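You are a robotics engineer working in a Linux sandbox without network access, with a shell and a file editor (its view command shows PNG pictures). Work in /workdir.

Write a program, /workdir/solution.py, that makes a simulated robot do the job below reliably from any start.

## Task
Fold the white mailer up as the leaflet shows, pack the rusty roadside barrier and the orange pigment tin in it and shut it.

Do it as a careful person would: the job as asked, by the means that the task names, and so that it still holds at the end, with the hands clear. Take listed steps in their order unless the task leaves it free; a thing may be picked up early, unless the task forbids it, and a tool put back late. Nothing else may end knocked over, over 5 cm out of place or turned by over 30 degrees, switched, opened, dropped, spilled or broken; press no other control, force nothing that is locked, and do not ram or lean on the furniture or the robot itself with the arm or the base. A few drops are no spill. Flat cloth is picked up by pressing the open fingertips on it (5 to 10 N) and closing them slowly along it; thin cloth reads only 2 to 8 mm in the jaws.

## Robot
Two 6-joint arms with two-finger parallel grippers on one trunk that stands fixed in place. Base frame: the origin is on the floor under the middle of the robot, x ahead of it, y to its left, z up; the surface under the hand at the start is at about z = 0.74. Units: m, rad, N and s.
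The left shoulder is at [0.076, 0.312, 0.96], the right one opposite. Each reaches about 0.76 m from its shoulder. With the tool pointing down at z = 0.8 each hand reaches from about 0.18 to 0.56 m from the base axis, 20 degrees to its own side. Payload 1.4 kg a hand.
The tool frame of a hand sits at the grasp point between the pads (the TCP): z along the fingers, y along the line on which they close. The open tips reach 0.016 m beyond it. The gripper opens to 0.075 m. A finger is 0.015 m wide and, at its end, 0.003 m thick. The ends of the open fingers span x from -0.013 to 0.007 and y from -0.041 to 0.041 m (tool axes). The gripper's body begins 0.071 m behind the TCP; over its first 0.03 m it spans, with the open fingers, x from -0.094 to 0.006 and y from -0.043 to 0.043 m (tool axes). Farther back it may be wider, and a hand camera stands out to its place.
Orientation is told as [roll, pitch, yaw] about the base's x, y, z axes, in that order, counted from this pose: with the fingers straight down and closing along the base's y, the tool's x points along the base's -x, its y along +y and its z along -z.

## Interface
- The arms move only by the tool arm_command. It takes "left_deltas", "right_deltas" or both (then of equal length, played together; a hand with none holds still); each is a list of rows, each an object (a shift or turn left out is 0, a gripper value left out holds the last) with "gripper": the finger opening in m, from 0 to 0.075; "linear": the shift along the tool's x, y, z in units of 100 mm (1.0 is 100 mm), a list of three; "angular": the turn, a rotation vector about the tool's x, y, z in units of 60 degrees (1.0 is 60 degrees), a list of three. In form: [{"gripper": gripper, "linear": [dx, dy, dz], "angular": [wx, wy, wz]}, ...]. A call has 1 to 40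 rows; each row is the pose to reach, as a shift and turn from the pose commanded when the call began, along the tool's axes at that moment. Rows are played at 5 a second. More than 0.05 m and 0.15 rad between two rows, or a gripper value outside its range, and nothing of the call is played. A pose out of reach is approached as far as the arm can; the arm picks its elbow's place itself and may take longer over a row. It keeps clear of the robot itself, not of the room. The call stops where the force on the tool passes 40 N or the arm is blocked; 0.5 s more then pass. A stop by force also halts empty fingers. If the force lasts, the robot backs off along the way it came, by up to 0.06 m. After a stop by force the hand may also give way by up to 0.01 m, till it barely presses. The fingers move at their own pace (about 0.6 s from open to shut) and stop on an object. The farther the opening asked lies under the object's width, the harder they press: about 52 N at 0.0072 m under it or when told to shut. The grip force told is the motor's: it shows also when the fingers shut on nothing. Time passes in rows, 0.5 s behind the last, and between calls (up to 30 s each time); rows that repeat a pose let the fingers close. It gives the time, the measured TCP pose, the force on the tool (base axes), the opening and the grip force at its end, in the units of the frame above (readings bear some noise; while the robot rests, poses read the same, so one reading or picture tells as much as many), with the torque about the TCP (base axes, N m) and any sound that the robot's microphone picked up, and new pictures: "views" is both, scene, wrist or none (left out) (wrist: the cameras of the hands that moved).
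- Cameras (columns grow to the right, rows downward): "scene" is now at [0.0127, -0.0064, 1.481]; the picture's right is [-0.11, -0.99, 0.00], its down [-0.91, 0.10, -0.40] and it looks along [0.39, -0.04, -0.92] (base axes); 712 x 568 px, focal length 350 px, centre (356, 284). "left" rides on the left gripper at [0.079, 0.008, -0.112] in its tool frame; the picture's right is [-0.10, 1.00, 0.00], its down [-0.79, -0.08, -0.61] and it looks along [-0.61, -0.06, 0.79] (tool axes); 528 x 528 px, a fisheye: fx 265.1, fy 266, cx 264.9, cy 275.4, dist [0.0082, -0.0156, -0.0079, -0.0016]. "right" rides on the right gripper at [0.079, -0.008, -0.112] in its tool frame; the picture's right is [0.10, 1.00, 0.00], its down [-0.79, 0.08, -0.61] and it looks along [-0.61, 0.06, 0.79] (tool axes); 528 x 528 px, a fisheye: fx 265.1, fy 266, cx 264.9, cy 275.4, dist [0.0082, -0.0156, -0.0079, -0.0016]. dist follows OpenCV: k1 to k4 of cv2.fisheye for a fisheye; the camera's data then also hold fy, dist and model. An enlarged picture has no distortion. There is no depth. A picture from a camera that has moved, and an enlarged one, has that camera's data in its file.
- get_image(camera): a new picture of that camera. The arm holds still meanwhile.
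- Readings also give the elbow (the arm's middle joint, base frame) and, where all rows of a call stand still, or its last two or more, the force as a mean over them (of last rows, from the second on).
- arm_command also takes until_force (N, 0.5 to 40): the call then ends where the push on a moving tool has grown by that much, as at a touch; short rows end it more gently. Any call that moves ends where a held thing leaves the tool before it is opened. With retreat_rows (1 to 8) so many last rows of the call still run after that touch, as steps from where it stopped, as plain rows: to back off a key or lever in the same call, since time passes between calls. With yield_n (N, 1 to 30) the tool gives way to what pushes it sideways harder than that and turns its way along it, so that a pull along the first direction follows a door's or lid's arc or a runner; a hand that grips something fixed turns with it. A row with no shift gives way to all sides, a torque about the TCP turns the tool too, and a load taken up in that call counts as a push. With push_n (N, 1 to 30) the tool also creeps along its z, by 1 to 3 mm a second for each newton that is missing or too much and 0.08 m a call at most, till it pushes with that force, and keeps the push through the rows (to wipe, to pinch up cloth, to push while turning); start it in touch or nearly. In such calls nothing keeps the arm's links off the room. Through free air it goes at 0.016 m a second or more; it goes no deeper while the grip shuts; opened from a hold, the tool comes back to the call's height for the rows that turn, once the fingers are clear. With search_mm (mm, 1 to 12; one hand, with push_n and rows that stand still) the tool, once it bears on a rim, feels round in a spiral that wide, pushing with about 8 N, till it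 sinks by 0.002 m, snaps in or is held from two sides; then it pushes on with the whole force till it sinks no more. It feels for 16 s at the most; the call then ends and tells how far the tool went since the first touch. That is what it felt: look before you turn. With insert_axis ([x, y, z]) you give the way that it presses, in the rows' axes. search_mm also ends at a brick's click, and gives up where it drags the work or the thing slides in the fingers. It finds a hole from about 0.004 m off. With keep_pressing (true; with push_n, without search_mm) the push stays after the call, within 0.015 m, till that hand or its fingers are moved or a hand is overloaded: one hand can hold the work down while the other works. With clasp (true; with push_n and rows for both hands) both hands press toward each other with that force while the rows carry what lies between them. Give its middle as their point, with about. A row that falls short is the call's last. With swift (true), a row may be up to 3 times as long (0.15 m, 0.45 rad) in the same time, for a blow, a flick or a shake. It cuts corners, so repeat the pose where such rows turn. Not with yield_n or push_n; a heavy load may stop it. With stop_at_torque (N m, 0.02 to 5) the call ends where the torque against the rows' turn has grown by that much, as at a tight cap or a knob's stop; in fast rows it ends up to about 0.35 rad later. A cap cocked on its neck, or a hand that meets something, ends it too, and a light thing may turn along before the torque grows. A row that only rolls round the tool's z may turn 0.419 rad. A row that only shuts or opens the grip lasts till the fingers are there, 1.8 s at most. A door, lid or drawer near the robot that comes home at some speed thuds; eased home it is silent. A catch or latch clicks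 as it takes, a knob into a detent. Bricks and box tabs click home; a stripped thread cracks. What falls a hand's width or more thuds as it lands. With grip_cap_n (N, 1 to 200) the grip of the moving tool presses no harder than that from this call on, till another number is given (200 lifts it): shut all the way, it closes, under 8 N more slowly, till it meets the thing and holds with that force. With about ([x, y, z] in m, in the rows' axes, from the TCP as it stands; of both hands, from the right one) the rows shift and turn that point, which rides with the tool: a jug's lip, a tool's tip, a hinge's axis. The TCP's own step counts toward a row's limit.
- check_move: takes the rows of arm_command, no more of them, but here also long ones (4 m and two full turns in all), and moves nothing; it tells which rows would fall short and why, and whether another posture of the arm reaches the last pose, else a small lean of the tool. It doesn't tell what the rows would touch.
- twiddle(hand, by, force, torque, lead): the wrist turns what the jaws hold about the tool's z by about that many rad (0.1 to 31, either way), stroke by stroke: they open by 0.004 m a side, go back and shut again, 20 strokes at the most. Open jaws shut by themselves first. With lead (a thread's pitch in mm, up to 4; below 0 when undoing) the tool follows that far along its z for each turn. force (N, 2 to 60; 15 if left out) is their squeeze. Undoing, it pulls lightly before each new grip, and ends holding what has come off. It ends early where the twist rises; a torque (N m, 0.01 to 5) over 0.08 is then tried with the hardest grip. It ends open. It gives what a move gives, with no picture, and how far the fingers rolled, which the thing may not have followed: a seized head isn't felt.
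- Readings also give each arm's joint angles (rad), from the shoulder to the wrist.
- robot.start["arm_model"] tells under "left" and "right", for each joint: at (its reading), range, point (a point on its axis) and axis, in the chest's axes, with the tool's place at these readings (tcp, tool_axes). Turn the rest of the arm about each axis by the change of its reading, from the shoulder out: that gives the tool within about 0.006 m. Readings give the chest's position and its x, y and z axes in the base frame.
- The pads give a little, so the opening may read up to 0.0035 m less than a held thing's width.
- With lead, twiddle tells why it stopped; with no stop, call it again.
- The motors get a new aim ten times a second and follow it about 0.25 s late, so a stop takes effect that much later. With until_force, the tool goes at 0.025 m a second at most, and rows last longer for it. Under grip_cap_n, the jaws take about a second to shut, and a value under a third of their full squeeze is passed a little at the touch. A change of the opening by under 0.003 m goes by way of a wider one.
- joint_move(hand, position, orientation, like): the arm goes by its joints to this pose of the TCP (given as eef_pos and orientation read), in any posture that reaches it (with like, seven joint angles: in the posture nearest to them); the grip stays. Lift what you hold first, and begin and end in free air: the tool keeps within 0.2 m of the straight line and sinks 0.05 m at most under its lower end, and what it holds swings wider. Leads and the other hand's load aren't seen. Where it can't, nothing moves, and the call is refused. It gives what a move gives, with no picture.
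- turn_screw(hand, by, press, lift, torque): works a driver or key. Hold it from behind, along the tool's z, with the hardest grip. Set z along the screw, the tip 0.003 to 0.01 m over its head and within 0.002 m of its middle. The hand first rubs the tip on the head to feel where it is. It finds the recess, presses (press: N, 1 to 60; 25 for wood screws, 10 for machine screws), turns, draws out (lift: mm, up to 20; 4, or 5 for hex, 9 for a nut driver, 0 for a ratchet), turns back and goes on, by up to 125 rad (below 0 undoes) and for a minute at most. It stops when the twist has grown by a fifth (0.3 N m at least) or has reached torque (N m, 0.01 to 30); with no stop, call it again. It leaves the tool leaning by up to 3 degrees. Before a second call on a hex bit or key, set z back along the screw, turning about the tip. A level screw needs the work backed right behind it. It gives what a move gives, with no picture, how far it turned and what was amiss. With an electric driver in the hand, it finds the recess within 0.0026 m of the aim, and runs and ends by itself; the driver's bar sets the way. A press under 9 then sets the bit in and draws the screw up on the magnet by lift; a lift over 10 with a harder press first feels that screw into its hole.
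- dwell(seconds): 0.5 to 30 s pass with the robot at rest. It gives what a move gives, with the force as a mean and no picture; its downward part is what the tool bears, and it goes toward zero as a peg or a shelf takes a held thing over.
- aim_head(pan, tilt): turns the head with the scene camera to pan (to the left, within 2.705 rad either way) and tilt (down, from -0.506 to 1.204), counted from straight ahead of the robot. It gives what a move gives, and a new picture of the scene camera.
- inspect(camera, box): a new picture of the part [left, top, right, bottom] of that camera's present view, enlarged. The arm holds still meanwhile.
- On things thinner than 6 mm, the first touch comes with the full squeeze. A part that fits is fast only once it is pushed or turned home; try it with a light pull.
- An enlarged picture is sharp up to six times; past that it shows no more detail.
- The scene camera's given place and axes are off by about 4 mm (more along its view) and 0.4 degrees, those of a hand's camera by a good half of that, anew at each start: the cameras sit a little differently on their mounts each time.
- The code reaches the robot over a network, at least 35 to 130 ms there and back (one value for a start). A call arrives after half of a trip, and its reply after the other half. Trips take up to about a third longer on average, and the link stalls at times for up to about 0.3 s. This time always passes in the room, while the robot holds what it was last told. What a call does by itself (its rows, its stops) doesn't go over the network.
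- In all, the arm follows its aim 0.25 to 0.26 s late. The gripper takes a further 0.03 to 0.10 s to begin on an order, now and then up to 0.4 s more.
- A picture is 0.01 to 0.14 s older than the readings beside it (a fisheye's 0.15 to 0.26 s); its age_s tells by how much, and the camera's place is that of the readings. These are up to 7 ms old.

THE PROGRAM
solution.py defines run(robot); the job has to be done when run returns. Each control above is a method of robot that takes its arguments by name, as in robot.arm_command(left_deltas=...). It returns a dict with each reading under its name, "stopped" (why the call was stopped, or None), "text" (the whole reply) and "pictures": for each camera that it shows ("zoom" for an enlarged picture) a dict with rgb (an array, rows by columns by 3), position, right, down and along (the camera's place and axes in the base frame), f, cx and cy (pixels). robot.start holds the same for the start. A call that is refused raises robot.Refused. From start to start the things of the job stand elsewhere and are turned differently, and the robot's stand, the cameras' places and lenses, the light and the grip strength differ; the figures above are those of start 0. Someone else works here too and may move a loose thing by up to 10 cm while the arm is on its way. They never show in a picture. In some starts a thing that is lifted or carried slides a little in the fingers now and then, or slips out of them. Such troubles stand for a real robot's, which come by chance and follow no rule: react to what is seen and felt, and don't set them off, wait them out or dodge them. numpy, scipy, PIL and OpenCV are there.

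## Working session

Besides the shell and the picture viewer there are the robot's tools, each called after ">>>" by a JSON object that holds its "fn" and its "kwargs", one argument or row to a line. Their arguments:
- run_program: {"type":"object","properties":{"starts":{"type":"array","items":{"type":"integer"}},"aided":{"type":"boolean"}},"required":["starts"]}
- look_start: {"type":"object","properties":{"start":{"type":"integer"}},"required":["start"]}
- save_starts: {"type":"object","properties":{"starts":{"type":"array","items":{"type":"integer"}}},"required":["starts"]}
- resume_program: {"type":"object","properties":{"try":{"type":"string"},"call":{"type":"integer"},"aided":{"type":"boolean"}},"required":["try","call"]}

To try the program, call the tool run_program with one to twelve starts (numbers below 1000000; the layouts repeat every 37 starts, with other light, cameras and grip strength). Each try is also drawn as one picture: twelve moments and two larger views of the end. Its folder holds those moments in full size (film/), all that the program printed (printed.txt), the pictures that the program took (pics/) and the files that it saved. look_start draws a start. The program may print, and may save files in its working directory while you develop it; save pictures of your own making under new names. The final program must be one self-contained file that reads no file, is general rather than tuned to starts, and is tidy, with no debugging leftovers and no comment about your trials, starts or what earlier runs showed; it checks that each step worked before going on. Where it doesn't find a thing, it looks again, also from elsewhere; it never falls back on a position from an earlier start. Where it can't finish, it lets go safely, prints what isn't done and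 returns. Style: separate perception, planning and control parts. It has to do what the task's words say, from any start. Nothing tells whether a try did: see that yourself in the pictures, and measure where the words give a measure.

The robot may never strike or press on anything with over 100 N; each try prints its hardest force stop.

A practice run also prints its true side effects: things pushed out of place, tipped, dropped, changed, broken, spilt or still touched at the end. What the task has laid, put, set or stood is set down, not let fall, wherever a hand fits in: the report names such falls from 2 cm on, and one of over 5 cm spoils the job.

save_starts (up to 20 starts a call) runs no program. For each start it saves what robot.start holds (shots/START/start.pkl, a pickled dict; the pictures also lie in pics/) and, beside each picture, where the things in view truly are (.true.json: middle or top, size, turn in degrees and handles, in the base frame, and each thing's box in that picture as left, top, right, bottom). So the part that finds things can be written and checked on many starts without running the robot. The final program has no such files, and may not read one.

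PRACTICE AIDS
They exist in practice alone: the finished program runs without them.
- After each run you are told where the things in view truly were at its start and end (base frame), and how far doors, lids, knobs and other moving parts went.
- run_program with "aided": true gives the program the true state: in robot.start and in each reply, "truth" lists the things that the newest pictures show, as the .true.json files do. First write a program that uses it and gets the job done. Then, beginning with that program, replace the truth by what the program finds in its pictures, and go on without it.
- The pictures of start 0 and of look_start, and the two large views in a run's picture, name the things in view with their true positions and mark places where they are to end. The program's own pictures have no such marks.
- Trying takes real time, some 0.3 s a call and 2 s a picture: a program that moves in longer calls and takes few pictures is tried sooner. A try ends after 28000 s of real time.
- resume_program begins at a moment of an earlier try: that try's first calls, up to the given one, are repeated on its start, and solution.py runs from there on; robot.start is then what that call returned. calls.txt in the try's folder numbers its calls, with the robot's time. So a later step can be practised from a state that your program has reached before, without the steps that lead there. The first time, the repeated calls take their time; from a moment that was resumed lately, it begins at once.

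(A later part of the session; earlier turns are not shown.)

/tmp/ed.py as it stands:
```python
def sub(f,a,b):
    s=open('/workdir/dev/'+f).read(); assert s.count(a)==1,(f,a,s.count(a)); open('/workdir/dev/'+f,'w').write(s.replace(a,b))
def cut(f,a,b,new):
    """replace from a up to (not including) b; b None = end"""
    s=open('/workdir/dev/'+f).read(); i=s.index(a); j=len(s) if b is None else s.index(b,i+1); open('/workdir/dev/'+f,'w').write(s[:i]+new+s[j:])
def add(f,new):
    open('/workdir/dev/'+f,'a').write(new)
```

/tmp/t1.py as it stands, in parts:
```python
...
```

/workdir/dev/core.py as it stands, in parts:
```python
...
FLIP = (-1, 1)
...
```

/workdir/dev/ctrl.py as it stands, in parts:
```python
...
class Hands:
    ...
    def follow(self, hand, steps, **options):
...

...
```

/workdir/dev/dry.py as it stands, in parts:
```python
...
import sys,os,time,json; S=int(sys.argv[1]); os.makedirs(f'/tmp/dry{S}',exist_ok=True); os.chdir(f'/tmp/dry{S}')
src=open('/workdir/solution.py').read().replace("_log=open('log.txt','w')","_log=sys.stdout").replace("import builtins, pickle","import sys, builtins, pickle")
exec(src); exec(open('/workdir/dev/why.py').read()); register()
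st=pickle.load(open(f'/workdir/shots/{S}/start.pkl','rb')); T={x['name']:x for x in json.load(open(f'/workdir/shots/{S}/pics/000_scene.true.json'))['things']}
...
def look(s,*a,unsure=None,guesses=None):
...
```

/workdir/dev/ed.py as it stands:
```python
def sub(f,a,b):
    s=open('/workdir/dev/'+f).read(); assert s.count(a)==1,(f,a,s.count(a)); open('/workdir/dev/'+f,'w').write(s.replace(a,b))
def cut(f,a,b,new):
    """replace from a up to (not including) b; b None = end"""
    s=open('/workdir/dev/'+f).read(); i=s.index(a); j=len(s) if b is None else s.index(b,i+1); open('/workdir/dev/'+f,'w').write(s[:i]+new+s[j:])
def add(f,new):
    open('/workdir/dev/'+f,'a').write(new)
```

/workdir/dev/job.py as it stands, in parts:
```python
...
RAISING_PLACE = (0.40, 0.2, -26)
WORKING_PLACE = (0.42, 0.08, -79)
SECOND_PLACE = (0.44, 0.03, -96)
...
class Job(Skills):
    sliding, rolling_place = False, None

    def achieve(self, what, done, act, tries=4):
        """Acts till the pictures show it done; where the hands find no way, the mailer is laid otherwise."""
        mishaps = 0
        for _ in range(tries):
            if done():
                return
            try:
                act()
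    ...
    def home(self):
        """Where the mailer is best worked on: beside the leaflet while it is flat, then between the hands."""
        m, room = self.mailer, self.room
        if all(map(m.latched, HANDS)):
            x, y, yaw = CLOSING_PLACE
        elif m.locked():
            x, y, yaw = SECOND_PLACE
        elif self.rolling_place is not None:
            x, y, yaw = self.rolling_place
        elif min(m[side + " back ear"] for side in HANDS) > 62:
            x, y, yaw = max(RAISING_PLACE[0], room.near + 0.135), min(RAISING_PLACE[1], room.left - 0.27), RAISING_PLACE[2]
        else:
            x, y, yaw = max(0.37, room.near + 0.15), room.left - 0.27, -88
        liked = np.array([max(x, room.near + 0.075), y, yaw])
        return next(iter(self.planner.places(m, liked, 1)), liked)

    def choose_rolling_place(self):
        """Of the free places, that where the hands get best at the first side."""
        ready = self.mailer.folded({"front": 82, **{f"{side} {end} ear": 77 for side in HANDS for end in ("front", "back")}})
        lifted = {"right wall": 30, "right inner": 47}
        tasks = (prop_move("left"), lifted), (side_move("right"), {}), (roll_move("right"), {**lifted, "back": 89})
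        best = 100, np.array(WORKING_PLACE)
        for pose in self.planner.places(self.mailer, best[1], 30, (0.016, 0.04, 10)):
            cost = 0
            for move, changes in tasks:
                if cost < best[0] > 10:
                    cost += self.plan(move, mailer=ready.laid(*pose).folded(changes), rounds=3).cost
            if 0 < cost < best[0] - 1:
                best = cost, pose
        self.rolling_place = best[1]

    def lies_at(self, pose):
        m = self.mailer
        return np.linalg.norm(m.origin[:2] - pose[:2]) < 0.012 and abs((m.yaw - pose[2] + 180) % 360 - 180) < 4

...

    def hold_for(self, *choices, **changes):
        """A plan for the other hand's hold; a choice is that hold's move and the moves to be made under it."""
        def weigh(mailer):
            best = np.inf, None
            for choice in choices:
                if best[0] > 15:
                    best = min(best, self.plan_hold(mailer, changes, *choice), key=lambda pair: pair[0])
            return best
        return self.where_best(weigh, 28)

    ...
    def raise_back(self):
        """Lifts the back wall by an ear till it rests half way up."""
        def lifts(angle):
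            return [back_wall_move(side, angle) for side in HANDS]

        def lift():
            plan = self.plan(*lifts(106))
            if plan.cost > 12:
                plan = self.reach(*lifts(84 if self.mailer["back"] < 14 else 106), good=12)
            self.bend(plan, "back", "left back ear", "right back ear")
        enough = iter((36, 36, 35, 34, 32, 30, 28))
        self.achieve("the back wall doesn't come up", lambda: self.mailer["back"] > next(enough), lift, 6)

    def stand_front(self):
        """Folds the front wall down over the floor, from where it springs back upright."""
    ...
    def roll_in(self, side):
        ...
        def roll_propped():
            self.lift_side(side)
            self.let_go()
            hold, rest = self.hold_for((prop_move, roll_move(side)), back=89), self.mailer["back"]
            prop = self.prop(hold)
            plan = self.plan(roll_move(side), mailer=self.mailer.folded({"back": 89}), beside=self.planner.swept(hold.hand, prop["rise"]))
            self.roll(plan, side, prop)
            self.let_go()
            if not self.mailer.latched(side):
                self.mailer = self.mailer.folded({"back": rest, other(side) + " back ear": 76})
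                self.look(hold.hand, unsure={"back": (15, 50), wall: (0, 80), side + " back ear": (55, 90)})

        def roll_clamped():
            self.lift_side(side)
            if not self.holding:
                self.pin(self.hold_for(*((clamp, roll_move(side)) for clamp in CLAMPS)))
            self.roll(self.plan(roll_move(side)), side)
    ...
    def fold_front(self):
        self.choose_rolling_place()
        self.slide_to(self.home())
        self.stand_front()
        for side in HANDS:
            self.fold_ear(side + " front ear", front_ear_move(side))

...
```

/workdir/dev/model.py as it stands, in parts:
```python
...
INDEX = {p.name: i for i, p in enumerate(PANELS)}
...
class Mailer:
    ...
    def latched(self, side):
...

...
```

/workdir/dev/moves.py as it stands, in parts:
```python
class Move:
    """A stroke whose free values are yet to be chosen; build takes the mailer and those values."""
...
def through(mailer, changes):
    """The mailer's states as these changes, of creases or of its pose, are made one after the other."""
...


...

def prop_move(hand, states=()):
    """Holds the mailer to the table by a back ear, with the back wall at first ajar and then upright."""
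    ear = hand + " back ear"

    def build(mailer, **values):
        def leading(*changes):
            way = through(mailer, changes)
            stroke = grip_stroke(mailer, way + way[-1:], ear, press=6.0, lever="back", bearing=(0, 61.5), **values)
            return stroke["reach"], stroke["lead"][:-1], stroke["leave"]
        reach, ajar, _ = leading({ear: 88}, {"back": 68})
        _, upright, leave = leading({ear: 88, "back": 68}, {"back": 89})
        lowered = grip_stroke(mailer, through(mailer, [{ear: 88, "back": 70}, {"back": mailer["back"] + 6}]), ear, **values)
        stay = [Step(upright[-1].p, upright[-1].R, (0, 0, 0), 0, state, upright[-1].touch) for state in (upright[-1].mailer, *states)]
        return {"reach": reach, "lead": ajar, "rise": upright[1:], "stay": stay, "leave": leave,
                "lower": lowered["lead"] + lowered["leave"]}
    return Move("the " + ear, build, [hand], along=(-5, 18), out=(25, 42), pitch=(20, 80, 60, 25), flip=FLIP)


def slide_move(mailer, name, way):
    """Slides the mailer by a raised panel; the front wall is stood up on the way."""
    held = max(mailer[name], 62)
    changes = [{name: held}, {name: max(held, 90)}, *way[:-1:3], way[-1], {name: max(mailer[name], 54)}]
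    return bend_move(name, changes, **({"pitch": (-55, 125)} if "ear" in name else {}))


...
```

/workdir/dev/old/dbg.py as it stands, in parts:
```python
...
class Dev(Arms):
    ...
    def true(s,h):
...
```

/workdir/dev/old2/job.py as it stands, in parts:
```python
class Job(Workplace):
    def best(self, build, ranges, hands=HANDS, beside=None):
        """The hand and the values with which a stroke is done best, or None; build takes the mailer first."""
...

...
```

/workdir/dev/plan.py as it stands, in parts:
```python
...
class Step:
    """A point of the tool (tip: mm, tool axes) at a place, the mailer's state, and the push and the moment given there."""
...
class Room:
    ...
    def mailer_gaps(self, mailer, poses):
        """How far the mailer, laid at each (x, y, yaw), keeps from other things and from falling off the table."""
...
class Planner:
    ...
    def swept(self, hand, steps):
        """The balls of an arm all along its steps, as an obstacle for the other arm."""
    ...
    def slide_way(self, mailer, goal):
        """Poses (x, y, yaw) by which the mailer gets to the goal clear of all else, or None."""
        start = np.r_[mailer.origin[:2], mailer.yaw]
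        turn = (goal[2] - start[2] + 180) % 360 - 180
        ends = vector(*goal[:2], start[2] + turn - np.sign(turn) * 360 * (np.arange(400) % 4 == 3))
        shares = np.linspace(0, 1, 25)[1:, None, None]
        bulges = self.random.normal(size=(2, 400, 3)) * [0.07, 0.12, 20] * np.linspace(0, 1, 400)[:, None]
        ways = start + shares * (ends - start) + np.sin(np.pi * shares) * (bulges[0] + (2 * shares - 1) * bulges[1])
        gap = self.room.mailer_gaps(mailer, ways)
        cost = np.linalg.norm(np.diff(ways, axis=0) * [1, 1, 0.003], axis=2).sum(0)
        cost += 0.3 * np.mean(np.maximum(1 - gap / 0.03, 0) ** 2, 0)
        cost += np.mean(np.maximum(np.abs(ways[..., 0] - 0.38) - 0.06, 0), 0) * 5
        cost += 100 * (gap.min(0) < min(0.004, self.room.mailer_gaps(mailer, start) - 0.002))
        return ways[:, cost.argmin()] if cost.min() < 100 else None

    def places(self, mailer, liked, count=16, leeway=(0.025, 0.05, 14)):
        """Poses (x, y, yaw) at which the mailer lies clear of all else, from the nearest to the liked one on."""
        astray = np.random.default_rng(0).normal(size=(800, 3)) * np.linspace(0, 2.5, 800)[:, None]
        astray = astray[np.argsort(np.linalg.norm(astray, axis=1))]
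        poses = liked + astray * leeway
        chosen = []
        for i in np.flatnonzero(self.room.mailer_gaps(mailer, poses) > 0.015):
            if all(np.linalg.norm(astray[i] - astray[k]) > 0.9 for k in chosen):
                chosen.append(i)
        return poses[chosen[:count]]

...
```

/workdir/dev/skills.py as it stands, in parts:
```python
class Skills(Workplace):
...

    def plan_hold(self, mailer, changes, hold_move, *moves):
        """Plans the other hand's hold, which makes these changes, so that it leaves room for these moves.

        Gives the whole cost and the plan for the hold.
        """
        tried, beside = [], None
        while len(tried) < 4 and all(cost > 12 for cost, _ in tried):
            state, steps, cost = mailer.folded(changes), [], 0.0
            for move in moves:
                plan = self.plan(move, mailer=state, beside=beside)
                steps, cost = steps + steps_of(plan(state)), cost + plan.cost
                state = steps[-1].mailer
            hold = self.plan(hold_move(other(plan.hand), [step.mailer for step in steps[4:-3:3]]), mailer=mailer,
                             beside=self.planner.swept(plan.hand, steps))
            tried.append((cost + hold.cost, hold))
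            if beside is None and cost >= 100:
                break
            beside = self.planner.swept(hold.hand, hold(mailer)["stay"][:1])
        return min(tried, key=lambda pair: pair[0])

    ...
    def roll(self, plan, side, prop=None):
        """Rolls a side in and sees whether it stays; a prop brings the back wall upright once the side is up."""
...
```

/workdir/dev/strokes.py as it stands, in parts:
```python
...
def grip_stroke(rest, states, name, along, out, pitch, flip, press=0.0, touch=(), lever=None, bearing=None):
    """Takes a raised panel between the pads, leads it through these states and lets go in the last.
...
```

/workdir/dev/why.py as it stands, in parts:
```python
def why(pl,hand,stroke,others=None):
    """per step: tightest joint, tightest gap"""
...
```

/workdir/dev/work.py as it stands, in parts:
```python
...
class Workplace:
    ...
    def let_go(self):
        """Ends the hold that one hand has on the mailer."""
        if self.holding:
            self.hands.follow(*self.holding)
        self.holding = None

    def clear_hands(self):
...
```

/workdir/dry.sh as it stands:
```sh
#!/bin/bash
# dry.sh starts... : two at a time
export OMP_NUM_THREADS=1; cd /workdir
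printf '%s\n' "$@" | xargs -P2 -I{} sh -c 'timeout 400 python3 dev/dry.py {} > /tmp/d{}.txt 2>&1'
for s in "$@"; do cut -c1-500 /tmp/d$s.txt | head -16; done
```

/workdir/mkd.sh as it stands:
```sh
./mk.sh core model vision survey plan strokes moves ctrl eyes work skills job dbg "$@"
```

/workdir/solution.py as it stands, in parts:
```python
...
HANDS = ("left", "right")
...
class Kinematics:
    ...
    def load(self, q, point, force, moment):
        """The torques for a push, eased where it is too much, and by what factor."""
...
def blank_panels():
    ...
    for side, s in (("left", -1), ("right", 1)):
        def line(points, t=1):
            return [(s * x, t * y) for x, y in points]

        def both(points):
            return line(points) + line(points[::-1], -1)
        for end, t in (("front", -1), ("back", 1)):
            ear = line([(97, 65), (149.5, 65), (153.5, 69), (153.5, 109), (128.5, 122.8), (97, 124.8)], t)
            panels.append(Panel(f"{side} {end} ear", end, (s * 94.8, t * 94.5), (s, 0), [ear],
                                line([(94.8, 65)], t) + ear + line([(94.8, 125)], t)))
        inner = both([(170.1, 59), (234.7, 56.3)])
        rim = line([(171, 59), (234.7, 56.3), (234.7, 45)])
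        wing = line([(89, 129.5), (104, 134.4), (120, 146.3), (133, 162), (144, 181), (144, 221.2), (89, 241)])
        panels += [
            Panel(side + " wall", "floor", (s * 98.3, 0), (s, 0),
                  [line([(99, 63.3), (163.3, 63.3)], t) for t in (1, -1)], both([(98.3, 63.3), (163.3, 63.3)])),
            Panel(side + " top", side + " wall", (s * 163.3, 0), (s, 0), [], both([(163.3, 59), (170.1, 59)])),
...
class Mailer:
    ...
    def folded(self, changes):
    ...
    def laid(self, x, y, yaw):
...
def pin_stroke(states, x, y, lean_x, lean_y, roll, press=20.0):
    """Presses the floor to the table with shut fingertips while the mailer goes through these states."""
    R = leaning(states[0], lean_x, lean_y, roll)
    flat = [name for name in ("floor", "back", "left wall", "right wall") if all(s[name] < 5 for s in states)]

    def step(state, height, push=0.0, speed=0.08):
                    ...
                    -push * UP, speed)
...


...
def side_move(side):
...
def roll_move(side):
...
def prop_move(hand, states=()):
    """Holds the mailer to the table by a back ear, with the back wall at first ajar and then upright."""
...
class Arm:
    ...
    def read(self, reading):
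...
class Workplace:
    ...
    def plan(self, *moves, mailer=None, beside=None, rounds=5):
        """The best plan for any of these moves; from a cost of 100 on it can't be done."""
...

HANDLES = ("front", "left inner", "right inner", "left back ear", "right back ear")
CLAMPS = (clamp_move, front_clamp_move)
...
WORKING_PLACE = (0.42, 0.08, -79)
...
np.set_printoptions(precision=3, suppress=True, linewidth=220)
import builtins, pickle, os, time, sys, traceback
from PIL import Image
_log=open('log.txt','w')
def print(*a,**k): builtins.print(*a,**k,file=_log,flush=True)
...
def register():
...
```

```bash
cd /workdir && cat > /tmp/p.py <<'EOF'
from ed import *
sub('job.py',"self.planner.places(self.mailer, best[1], 30, (0.016, 0.04, 10))","self.planner.places(self.mailer, best[1], 30, (0.012, 0.07, 11))")
sub('job.py',"WORKING_PLACE = (0.42, 0.08, -79)","WORKING_PLACE = (0.415, 0.08, -77)")
sub('plan.py',"size=(800, 3)) * np.linspace(0, 2.5, 800)[:, None]","size=(1500, 3)) * np.linspace(0, 2.5, 1500)[:, None]")
EOF
PYTHONPATH=dev python3 /tmp/p.py; ./mkd.sh e27; python3 /tmp/t1.py; grep -n "def leaflet_at" -A22 dev/survey.py
```

```text
1s 063_start1 [  0.412   0.178 -72.088] 38 side 1 roll 7 gap 0.025 leaflet [ 0.66 -0.15  0.85] 7
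1s 063_start13 [  0.416   0.097 -75.053] 39 side 4 roll 6 gap 0.015 leaflet [ 0.69 -0.23  0.85] 11
27s 063_start16 [  0.352   0.166 -72.661] 39 side 2 roll 150 gap 0.018 leaflet [ 0.66 -0.07  0.85] 24
3s 063_start19 [  0.401   0.093 -81.803] 39 side 2 roll 4 gap 0.016 leaflet [ 0.72 -0.03  0.85] 10
1s 063_start4 [  0.415   0.08  -77.   ] 39 side 7 roll 5 gap 0.056 leaflet [ 0.78 -0.12  0.85] 11
23s 063_start6 [  0.398   0.218 -68.394] 40 side 2 roll 10 gap 0.036 leaflet [ 0.66 -0.14  0.85] 8
15s 063_start7 [  0.333   0.091 -94.326] 39 side 236 roll 256 gap 0.017 leaflet [ 0.65 -0.05  0.85] 10
2s 063_start8 [  0.415   0.08  -77.   ] 39 side 12 roll 5 gap 0.079 leaflet [ 0.82 -0.17  0.85] 8
70:def leaflet_at(x, y, yaw, width=0.43):
71-    """The leaning board whose foot ends here on the left."""
72-    lean = np.radians(26)
73-    centre = np.r_[x, y, TABLE] + rot(UP, yaw) @ rot((0, 1, 0), lean) @ [0.06, -width / 2, 0.15]
74-    return Block(centre, (0.124, width, 0.31), yaw, lean)
75-
76-
77-def find_leaflet(top, wood, table, covered):
78-    """The board that stands at the back of the table, from the line of its foot."""
79-    near, far, right, left = table
80-    light, _, blue = top.tones(wood)
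81-    x, y = np.moveaxis(top.xy, -1, 0)
82-    pale = (blue > 0.12) & (light > 0) & ~covered & (x > near) & (x < far - 0.03) & (y > right) & (y < left)
83-    boards = blobs(pale, 3, 9)
84-    if not boards or boards[0].sum() * top.cell ** 2 < 0.015:
85-        return None
86-    columns = np.flatnonzero(boards[0].any(0))
87-    foot = top.xy[boards[0].argmax(0)[columns], columns]
88-    on_line = np.abs(foot[:, 0] - np.median(foot[:, 0])) < 0.04
89-    for within in (0.02, 0.01, 0.006):
90-        line = np.polyfit(foot[on_line, 1], foot[on_line, 0], 1)
91-        on_line = np.abs(foot[:, 0] - np.polyval(line, foot[:, 1])) < within
92-    end = foot[on_line, 1].max() + 0.005
```

```bash
cd /workdir && cat > /tmp/p.py <<'EOF'
from ed import *
sub('plan.py',"count=16, leeway=(0.025, 0.05, 14)):","count=16, leeway=(0.025, 0.05, 14), least_x=0.0):")
sub('plan.py',"np.flatnonzero(self.room.mailer_gaps(mailer, poses) > 0.015)","np.flatnonzero((self.room.mailer_gaps(mailer, poses) > 0.012) & (poses[:, 0] > least_x))")
sub('job.py',"30, (0.012, 0.07, 11))","16, (0.015, 0.07, 11), 0.38)")
EOF
PYTHONPATH=dev python3 /tmp/p.py; ./mkd.sh e27; python3 /tmp/t1.py
```

```text
2s 063_start1 [  0.417   0.168 -72.307] 38 side 1 roll 7 gap 0.014 leaflet [ 0.66 -0.15  0.85] 8
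4s 063_start13 [  0.417   0.093 -74.695] 39 side 8 roll 6 gap 0.012 leaflet [ 0.69 -0.23  0.85] 16
9s 063_start16 [  0.355   0.064 -91.992] 39 side 10 roll 151 gap 0.012 leaflet [ 0.66 -0.07  0.85] 11
1s 063_start19 [  0.404   0.064 -79.268] 39 side 11 roll 4 gap 0.012 leaflet [ 0.72 -0.03  0.85] 11
1s 063_start4 [  0.415   0.08  -77.   ] 39 side 7 roll 5 gap 0.056 leaflet [ 0.78 -0.12  0.85] 10
10s 063_start6 [  0.394   0.218 -68.394] 40 side 2 roll 11 gap 0.036 leaflet [ 0.66 -0.14  0.85] 6
7s 063_start7 [  0.333   0.091 -94.326] 39 side 132 roll 257 gap 0.017 leaflet [ 0.65 -0.05  0.85] 13
2s 063_start8 [  0.415   0.08  -77.   ] 39 side 12 roll 5 gap 0.079 leaflet [ 0.82 -0.17  0.85] 7
```

```bash
cd /workdir && cat > /tmp/t2.py <<'EOF'
import sys,os,time,json,glob; os.chdir('/tmp')
src=open('/workdir/solution.py').read().replace("_log=open('log.txt','w')","_log=sys.stdout").replace("import builtins, pickle","import sys, builtins, pickle")
exec(src); exec(open('/workdir/dev/why.py').read()); register()
for s in (7,16):
    J=pickle.load(open(f'/workdir/runs/063_start{s}/cp_ends.pkl','rb'))[0]; J.planner.random=np.random.default_rng(1); J.holding=None
    m=J.mailer
    ready = m.folded({"front": 82, **{f"{side} {end} ear": 77 for side in HANDS for end in ("front", "back")}})
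    lifted = {"right wall": 30, "right inner": 47}
    tasks = (prop_move("left"), lifted), (side_move("right"), {}), (roll_move("right"), {**lifted, "back": 89})
    for pose in list(J.planner.places(m, np.array(WORKING_PLACE), 8, (0.015, 0.07, 11), 0.38))+[(0.39,0.25,-66),(0.385,0.245,-68)]:
        print(s,np.round(pose,3),[round(J.plan(mv,mailer=ready.laid(*pose).folded(ch),rounds=3).cost) for mv,ch in tasks])
    p=J.plan(tasks[0][0],mailer=ready.laid(*pose).folded(lifted)); print(p.values,why(J.planner,'left',p(ready.laid(*pose).folded(lifted))))
    J.room.blocks.pop('leaflet')
    import pickle
T=json.load(open('/workdir/shots/7/pics/000_scene.true.json'))['things']; print([t for t in T if 'mailer' not in t['name']])
EOF
python3 /tmp/t2.py
```

```text
7 [  0.393   0.28  -74.335] [0, 157, 9]
7 [  0.386   0.31  -83.843] [0, 393, 121]
7 [  0.4     0.326 -91.842] [1, 601, 154]
7 [  0.421   0.402 -79.606] [2, 684, 262]
7 [  0.406   0.405 -83.019] [1, 616, 265]
7 [   0.407    0.347 -108.16 ] [1, 1431, 397]
7 [  0.389   0.393 -76.384] [1, 675, 211]
7 [  0.447   0.378 -86.737] [4, 595, 256]
7 [  0.39   0.25 -66.  ] [3, 4, 8]
7 [  0.385   0.245 -68.   ] [6, 5, 8]
{'along': np.float64(-0.9550983816048902), 'out': np.float64(25.628656562896513), 'pitch': np.float64(47.48145913974615), 'flip': np.float64(-0.20896953746877228)} reach: ., ., .,  finger/left wing:0.4
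lead:  finger/left wing:0.7,  finger/left wing:0.7,  finger/left wing:0.7
rise:  finger/left wing:0.7,  finger/left wing:0.7 guard:0.4
stay:  finger/left wing:0.7
leave:  finger/left wing:0.5, ., .
lower:  finger/left wing:0.7,  finger/left wing:0.7,  finger/left wing:0.7,  finger/left wing:0.5, ., .
16 [  0.415   0.281 -79.47 ] [1, 523, 12]
16 [  0.388   0.238 -88.707] [3, 286, 8]
16 [  0.406   0.265 -93.69 ] [1, 364, 12]
16 [  0.393   0.28  -74.335] [15, 155, 9]
16 [  0.43    0.314 -77.665] [1, 643, 134]
16 [  0.388   0.287 -62.073] [125, 10, 10]
16 [  0.386   0.31  -83.843] [5, 344, 121]
16 [  0.4     0.326 -91.842] [1, 477, 158]
16 [  0.39   0.25 -66.  ] [119, 3, 8]
16 [  0.385   0.245 -68.   ] [124, 3, 8]
{'along': np.float64(10.626159331603015), 'out': np.float64(27.778985073199276), 'pitch': np.float64(51.02839867526526), 'flip': np.float64(-0.5476865004507292)} reach: ., ., .,  finger/left wing:-0.5
lead:  finger/left wing:-0.2,  finger/left wing:-0.2,  finger/left wing:-0.2
rise:  finger/left wing:-0.2 guard:0.5,  finger/left wing:-0.2 guard:-0.5
stay:  finger/left wing:-0.2
leave:  finger/left wing:-0.4, .,  guard:0.4
lower:  finger/left wing:-0.2,  finger/left wing:-0.2,  finger/left wing:-0.2,  finger/left wing:-0.4, ., .
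[{'name': 'rusty roadside barrier', 'centre': [0.319, -0.105, 0.752], 'size': [0.144, 0.036, 0.024], 'yaw': -80.0, 'tilt': 0, 'foot_top_z': [0.74, 0.764], 'box': [409, 302, 470, 322]}, {'name': 'orange pigment tin', 'centre': [0.299, 0.043, 0.749], 'size': [0.041, 0.041, 0.019], 'yaw': -137.0, 'tilt': 0, 'foot_top_z': [0.74, 0.759], 'box': [369, 292, 387, 311]}, {'name': 'green rag', 'centre': [0.277, -0.374, 0.761], 'corners': [[0.168, -0.363, 0.762], [0.194, -0.413, 0.759], [0.384, -0.411, 0.757], [0.392, -0.331, 0.752]], 'top_z': 0.811, 'own_corners': [[0.282, -0.313, 0.742], [0.195, -0.349, 0.742], [0.352, -0.353, 0.764], [0.379, -0.362, 0.741]], 'lies_open': 0.24, 'box': [528, 307, 591, 405]}, {'name': 'orange t-shirt', 'centre': [0.522, -0.422, 0.784], 'corners': [[0.432, -0.351, 0.743], [0.458, -0.57, 0.747], [0.607, -0.523, 0.742], [0.585, -0.347, 0.801]], 'top_z': 0.884, 'own_corners': [[0.428, -0.43, 0.743], [0.533, -0.403, 0.742], [0.442, -0.551, 0.752], [0.453, -0.363, 0.741]], 'lies_open': 0.12, 'neck': [0.632, -0.454, 0.745], 'box': [540, 213, 637, 316]}]
```

```bash
cd /workdir && cat > /tmp/p.py <<'EOF'
from ed import *
sub('plan.py',"count=16, leeway=(0.025, 0.05, 14), least_x=0.0):","count=16):")
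sub('plan.py',"np.flatnonzero((self.room.mailer_gaps(mailer, poses) > 0.012) & (poses[:, 0] > least_x))","np.flatnonzero(self.room.mailer_gaps(mailer, poses) > 0.012)")
sub('plan.py',"astray * leeway","astray * [0.025, 0.05, 14]")
cut('job.py',"    def choose_rolling_place(self):","    def lies_at(self, pose):","")
sub('job.py',"    sliding, rolling_place = False, None\n","    sliding = back_is_up = False\n")
sub('job.py',"""        elif self.rolling_place is not None:
            x, y, yaw = self.rolling_place
""","""        elif self.back_is_up:
            x, y, yaw = WORKING_PLACE
""")
sub('job.py',"        self.choose_rolling_place()\n","")
sub('job.py',"""next(enough), lift, 6)
""","""next(enough), lift, 6)
        self.back_is_up = True
""")
sub('job.py',"WORKING_PLACE = (0.415, 0.08, -77)","WORKING_PLACE = (0.42, 0.07, -84)")
sub('job.py',"""        liked = np.array([max(x, room.near + 0.075), y, yaw])
        return next(iter(self.planner.places(m, liked, 1)), liked)
""","""        return self.free_place(m, (x, y, yaw))

    def free_place(self, mailer, liked):
        liked = np.array([max(liked[0], self.room.near + 0.075), *liked[1:]])
        return next(iter(self.planner.places(mailer, liked, 1)), liked)
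""")
sub('job.py','def hold_for(self, *choices, **changes):','def hold_for(self, *choices, held=None):')
sub('job.py','self.plan_hold(mailer, changes, *choice)','self.plan_hold(mailer, held or mailer, *choice)')
sub('job.py','''a choice is that hold's move and the moves to be made under it."""''','''a choice is that hold's move and the moves to be made under it.

        held is the state into which the hold brings the mailer, if it changes it.
        """''')
sub('skills.py','def plan_hold(self, mailer, changes, hold_move, *moves):','def plan_hold(self, mailer, held, hold_move, *moves):')
sub('skills.py',"which makes these changes, so that","which brings the mailer into the held state, so that")
sub('skills.py',"state, steps, cost = mailer.folded(changes), [], 0.0","state, steps, cost = held, [], 0.0")
cut('job.py',"            hold, rest = self.hold_for((prop_move","        def roll_clamped","""            place = self.free_place(self.mailer.folded({"back": 66}), WORKING_PLACE)
            hold = self.hold_for((prop_move, roll_move(side)), held=self.mailer.laid(*place).folded({"back": 89}))
            prop = self.prop(hold)
            plan = self.plan(roll_move(side), mailer=self.mailer.folded({"back": 89}), beside=self.planner.swept(hold.hand, prop["rise"]))
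            self.roll(plan, side, prop)
            self.let_go()
            if not self.mailer.latched(side):
                lowered = prop["lower"][-1].mailer
                self.mailer = lowered.folded({name: self.mailer[name] for name in INDEX if name.startswith(side)})
                self.look(hold.hand, unsure={"back": (15, 50), wall: (0, 80), **{s + " back ear": (55, 90) for s in HANDS}})

""")
cut('moves.py','def prop_move(','def slide_move(','''def prop_move(hand, states):
    """Takes a back ear, slides the mailer to where these states have it, and holds it to the table there.

    The back wall is at first ajar, so that its ears leave the side walls free to come up, and then upright.
    """
    ear, place = hand + " back ear", states[0].pose

    def build(mailer, **values):
        def leading(start, *changes):
            way = through(start, changes)
            stroke = grip_stroke(start, way + way[-1:], ear, press=6.0, lever="back", bearing=(0, 61.5), **values)
            return stroke["reach"], stroke["lead"][:-1], stroke["leave"]
        there = mailer.laid(*place)
        reach, ajar, _ = leading(mailer, {ear: 88}, {"back": 66}, place, {"back": 68})
        _, upright, leave = leading(there, {ear: 88, "back": 68}, {"back": 89})
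        lowered = grip_stroke(there, through(there, [{ear: 88, "back": 66}, mailer.pose, {"back": mailer["back"] + 4}]), ear, **values)
        stay = [Step(upright[-1].p, upright[-1].R, (0, 0, 0), 0, state, upright[-1].touch) for state in (upright[-1].mailer, *states)]
        return {"reach": reach, "lead": ajar, "rise": upright[1:], "stay": stay, "leave": leave,
                "lower": lowered["lead"] + lowered["leave"]}
    return Move("the " + ear, build, [hand], along=(-5, 18), out=(25, 42), pitch=(20, 80, 60, 25), flip=FLIP)


''')
sub('plan.py',"start = np.r_[mailer.origin[:2], mailer.yaw]","start = mailer.pose")
EOF
PYTHONPATH=dev python3 /tmp/p.py; cat dev/model.py | sed -n 60,176p
```

```text
        wing = line([(89, 129.5), (104, 134.4), (120, 146.3), (133, 162), (144, 181), (144, 221.2), (89, 241)])
        panels += [
            Panel(side + " wall", "floor", (s * 98.3, 0), (s, 0),
                  [line([(99, 63.3), (163.3, 63.3)], t) for t in (1, -1)], both([(98.3, 63.3), (163.3, 63.3)])),
            Panel(side + " top", side + " wall", (s * 163.3, 0), (s, 0), [], both([(163.3, 59), (170.1, 59)])),
            Panel(side + " inner", side + " top", (s * 170.1, 0), (s, 0),
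                  [rim, both([(234.7, 19)]), [(x, -y) for x, y in rim]], inner),
            Panel(side + " wing", "lid", (s * 87.5, 185), (s, 0), [wing],
                  line([(87.5, 129)]) + wing + line([(87.5, 242)])),
        ]
    return panels


PANELS = blank_panels()
INDEX = {p.name: i for i, p in enumerate(PANELS)}


def ancestry():
    table = np.zeros((len(PANELS), len(PANELS)), bool)
    for i, p in enumerate(PANELS[1:], 1):
        table[i] = table[INDEX[p.parent]]
        table[i, i] = True
    return table


CARRIED_BY = ancestry()


class Mailer:
    """Where the floor lies and how far each crease is folded; frames take the flat blank to each panel's place."""

    def __init__(self, origin, R, angles=None):
        self.origin, self.R = np.array(origin, float), np.array(R, float)
        self.angles = np.zeros(len(PANELS)) if angles is None else np.array(angles, float)
        self.yaw = np.degrees(np.arctan2(self.R[1, 0], self.R[0, 0]))
        self.frames = [(self.R, self.origin + self.R[:, 2] * CARD / 2)]
        for p, angle in zip(PANELS[1:], self.angles[1:]):
            R, t = self.frames[INDEX[p.parent]]
            fold = rot(p.axis, angle)
            self.frames.append((R @ fold, t + R @ (p.pivot - fold @ p.pivot)))

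    def __getitem__(self, name):
        return float(np.degrees(self.angles[INDEX[name]]))

    def folded(self, changes):
        angles = self.angles.copy()
        for name, degrees in changes.items():
            angles[INDEX[name]] = np.radians(degrees)
        return Mailer(self.origin, self.R, angles)

    @property
    def ajar(self):
        """How many degrees the lid is short of shut."""
        return 180 - self["back"] - self["lid"]

    def lid_at(self, ajar, flap):
        return self.folded({"lid": 180 - self["back"] - ajar, "flap": flap})

    def latched(self, side):
        return self[side + " wall"] > 80 and self[side + " top"] > 70

    def locked(self):
        """The creases that a side holds fast once it is rolled in, with their angles."""
        angles = {}
        for side in filter(self.latched, HANDS):
            angles.update({name: 90 for name in INDEX if name.startswith(side) and "wing" not in name}, front=86, back=87)
        return angles

    def encloses(self, points, margin=0.0):
        """Whether these points lie over the floor, by so many millimetres, with walls round them."""
        x, y, _ = np.moveaxis(np.abs((points - self.origin) @ self.R) / MM, -1, 0)
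        return (x < 90 - margin) & (y < 60 - margin) & all(map(self.latched, HANDS))

    def laid(self, x, y, yaw):
        return Mailer([x, y, TABLE], rot(UP, np.radians(yaw)), self.angles)

    def toward(self, other, share):
        turn = cv2.Rodrigues(rotvec(other.R @ self.R.T) * share)[0]
        return Mailer(self.origin + share * (other.origin - self.origin), turn @ self.R,
                      self.angles + share * (other.angles - self.angles))

    def at(self, x, y, z=0.0):
        """The point so many millimetres from the floor's middle, in the mailer's axes."""
        return self.origin + self.way(x, y, z) * MM

    def way(self, x, y, z=0.0):
        return vector(x, y, z) @ self.R.T

    def axes(self, name):
        """A panel's directions: along its crease (with X, or Y, or down once it stands), away from it, and inside."""
        panel, R = PANELS[INDEX[name]], self.frames[INDEX[name]][0]
        return R @ panel.along, R @ panel.outward, R[:, 2]

    def on(self, name, along, out, inside=0.0):
        """The point so many millimetres from the middle of a panel's crease, in the panel's directions."""
        R, t = self.frames[INDEX[name]]
        return t + R @ PANELS[INDEX[name]].pivot + vector(along, out, inside) @ np.array(self.axes(name)) * MM


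def sprung_back(folded):
    """The angle at which a crease comes to rest after it was folded so far."""
    return max(0.0, 0.6 * (folded - 16))


def crease_moment(name, rest, angle):
    """What it takes (N m) to hold a crease that rested at one angle at another."""
    panel = PANELS[INDEX[name]]
    length = np.ptp(panel.outline @ panel.axis[:2])
    rest = max(rest, 0.0)
    return (1.3 if "wall" in name else 0.7) * length * np.clip((angle - rest) / (rest / 1.5 + 16), 0, 1)


def rim_of(mailer):
    """Points round all the panels."""
    rims = [np.linspace(p.outline, np.roll(p.outline, 1, 0), 4 if len(p.outline) < 8 else 1, endpoint=False)
            for p in PANELS]
    return np.vstack([rim.reshape(-1, 2) @ R[:, :2].T + t for rim, (R, t) in zip(rims, mailer.frames)])
```

```bash
cd /workdir && cat > /tmp/p.py <<'EOF'
from ed import *
sub('model.py',"""    @property
    def ajar(self):""","""    @property
    def pose(self):
        return np.r_[self.origin[:2], self.yaw]

    @property
    def ajar(self):""")
sub('work.py','''        """Ends the hold that one hand has on the mailer."""
        if self.holding:
            self.hands.follow(*self.holding)
        self.holding = None
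''','''        """Ends the hold that one hand has on the mailer; a back wall that only this held up comes down with it."""
        if self.holding:
            hand, steps = self.holding
            self.hands.follow(hand, steps)
            if steps[0].mailer["back"] > steps[-1].mailer["back"] + 10:
                self.mailer = self.mailer.laid(*steps[-1].mailer.pose).folded({"back": steps[-1].mailer["back"]})
        self.holding = None
''')
sub('job.py',"""                lowered = prop["lower"][-1].mailer
                self.mailer = lowered.folded({name: self.mailer[name] for name in INDEX if name.startswith(side)})
""","")
EOF
PYTHONPATH=dev python3 /tmp/p.py; ./mkd.sh e27; time ./dry.sh 7 16 6 1
```

```text
#7 table [ 0.2  -0.28  0.57]  @291,370,-86
 aside: barrier:R0 tin:R0 [1s cpu, 44s]
 edges: ^Rback ear:L0 ^Rback ear:L0 ^Lback ear:L0 ^Lback ear:L0 ^Rinner:L0 ^Rinner:L0 >(0.36,0.30,-74) Lback ear:L0 ^front:L3 ^front:L3 ^Linner:L0 ^Linner:L0 [21s cpu, 249s]
 ends: Lback ear:L0 Rback ear:L3 >(0.40,0.29,-14) Lback ear:L0 Lback ear:L0 Lback ear:L0 [33s cpu, 323s]
 front: >(0.38,0.06,-86) front:L10 floor:R1 front wall:L0 Lfront ear:L0 Rfront ear:R5 [45s cpu, 440s]
 right: floor:L1 Rinner:R2 Lback ear:L0 Rroll:R4 [60s cpu, 533s]
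 left: >(0.44,0.03,-96) front:L0 front:R6 Linner:L3 Lroll:L3 [95s cpu, 621s]
 pack: >(0.38,0.03,-102) front:L0 barrier:R2 tin:R2 [100s cpu, 692s]
 wings: Lwing:L2 Rwing:R0 front:R0 Lwing:L1 front:L0 Rwing:R7 [106s cpu, 802s]
 shut: flap:R2 >(0.37,-0.01,-103) front:L0 back wall:R1 flap:L0 lid:L0 [224s cpu, 906s]
 end: [224s cpu, 914s]
#16 table [ 0.16 -0.33  0.57]  @311,281,-60
 aside: barrier:R6 tin:R2 [2s cpu, 43s]
 edges: ^Rback ear:L0 ^Rback ear:L0 ^Lback ear:L0 ^Lback ear:L0 ^Rinner:L1 ^Rinner:L1 ^front:L1 ^front:L2 >(0.37,0.30,-88) Rinner:L1 ^Linner:L0 ^Linner:L0 [20s cpu, 253s]
 ends: Lback ear:L0 Rback ear:L3 >(0.37,0.25,-28) Lback ear:L0 Lback ear:L1 Rback ear:L2 [33s cpu, 326s]
 front: >(0.39,0.08,-90) front:L4 floor:R1 front wall:L0 Lfront ear:L0 Rfront ear:L2 [43s cpu, 433s]
 right: floor:L9 Rinner:R1 Lback ear:L0 Rroll:R4 [55s cpu, 517s]
 left: >(0.44,0.03,-96) front:L0 Rwall:R8 Linner:L2 Lroll:L3 [64s cpu, 603s]
 pack: >(0.38,0.03,-102) front:L0 barrier:R10 tin:R2 [71s cpu, 681s]
 wings: Lwing:L2 Rwing:R0 front:R0 Lwing:L1 front:L0 Rwing:R0 [79s cpu, 790s]
 shut: flap:R2 back wall:R0 flap:L0 lid:L0 [86s cpu, 866s]
 end: [86s cpu, 871s]
#6 table [ 0.21 -0.37  0.52]  @451,191,10
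 aside: barrier:R0 tin:R0 [1s cpu, 47s]
 edges: ^front:L0 ^front:L0 ^Lback ear:L6 ^Lback ear:L6 ^Linner:L8 ^Linner:L7 >(0.37,0.25,-88) Lback ear:L15 ^Rback ear:L0 ^Rback ear:L0 ^Rinner:L0 ^Rinner:L0 [20s cpu, 277s]
 ends: Lback ear:L0 Rback ear:L3 >(0.39,0.22,-26) Lback ear:L0 Lback ear:L0 Lback ear:L0 [30s cpu, 350s]
 front: >(0.42,0.07,-85) front:L0 floor:R1 front wall:L0 Lfront ear:L0 Rfront ear:R4 [39s cpu, 464s]
 right: floor:L2 Rinner:R1 Lback ear:L0 Rroll:R4 [51s cpu, 556s]
 left: >(0.44,0.03,-96) front:L0 front:R4 Linner:L3 Lroll:L3 [101s cpu, 643s]
 pack: >(0.38,0.03,-102) front:L0 barrier:R1 tin:R1 [116s cpu, 719s]
 wings: Lwing:L2 Rwing:R0 front:R0 Lwing:L1 front:L0 Rwing:R0 [130s cpu, 830s]
 shut: flap:R2 back wall:R0 flap:L0 lid:L0 [140s cpu, 903s]
 end: [140s cpu, 911s]
#1 table [ 0.19 -0.33  0.56]  @375,286,-114
 aside: barrier:R0 tin:R0 [1s cpu, 38s]
 edges: ^Rback ear:L0 ^Rback ear:L0 ^Rinner:L0 ^Rinner:L0 ^Lback ear:L0 ^Lback ear:L0 ^Linner:L0 ^Linner:L0 ^front:L2 ^front:L2 [26s cpu, 237s]
 ends: Lback ear:L2 Rback ear:L3 >(0.41,0.23,-12) Lback ear:L0 Lback ear:L0 Rback ear:L4 [48s cpu, 316s]
 front: >(0.40,0.06,-87) front:L2 floor:R1 front wall:L0 Lfront ear:L0 Rfront ear:R5 [68s cpu, 434s]
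 right: floor:L9 Rinner:R1 Lback ear:L0 Rroll:R4 [87s cpu, 527s]
 left: >(0.44,0.03,-96) front:L0 front:R3 Linner:L2 Lroll:L3 [145s cpu, 614s]
 pack: >(0.38,0.03,-102) front:L0 barrier:R1 tin:R2 [157s cpu, 689s]
 wings: Lwing:L2 Rwing:R0 front:R0 Lwing:L1 front:L0 Rwing:R0 [168s cpu, 797s]
 shut: flap:R1 back wall:R0 flap:L0 lid:L0 [180s cpu, 868s]
 end: [180s cpu, 875s]
real	6m48.589s
user	8m12.887s
sys	0m26.887s
```

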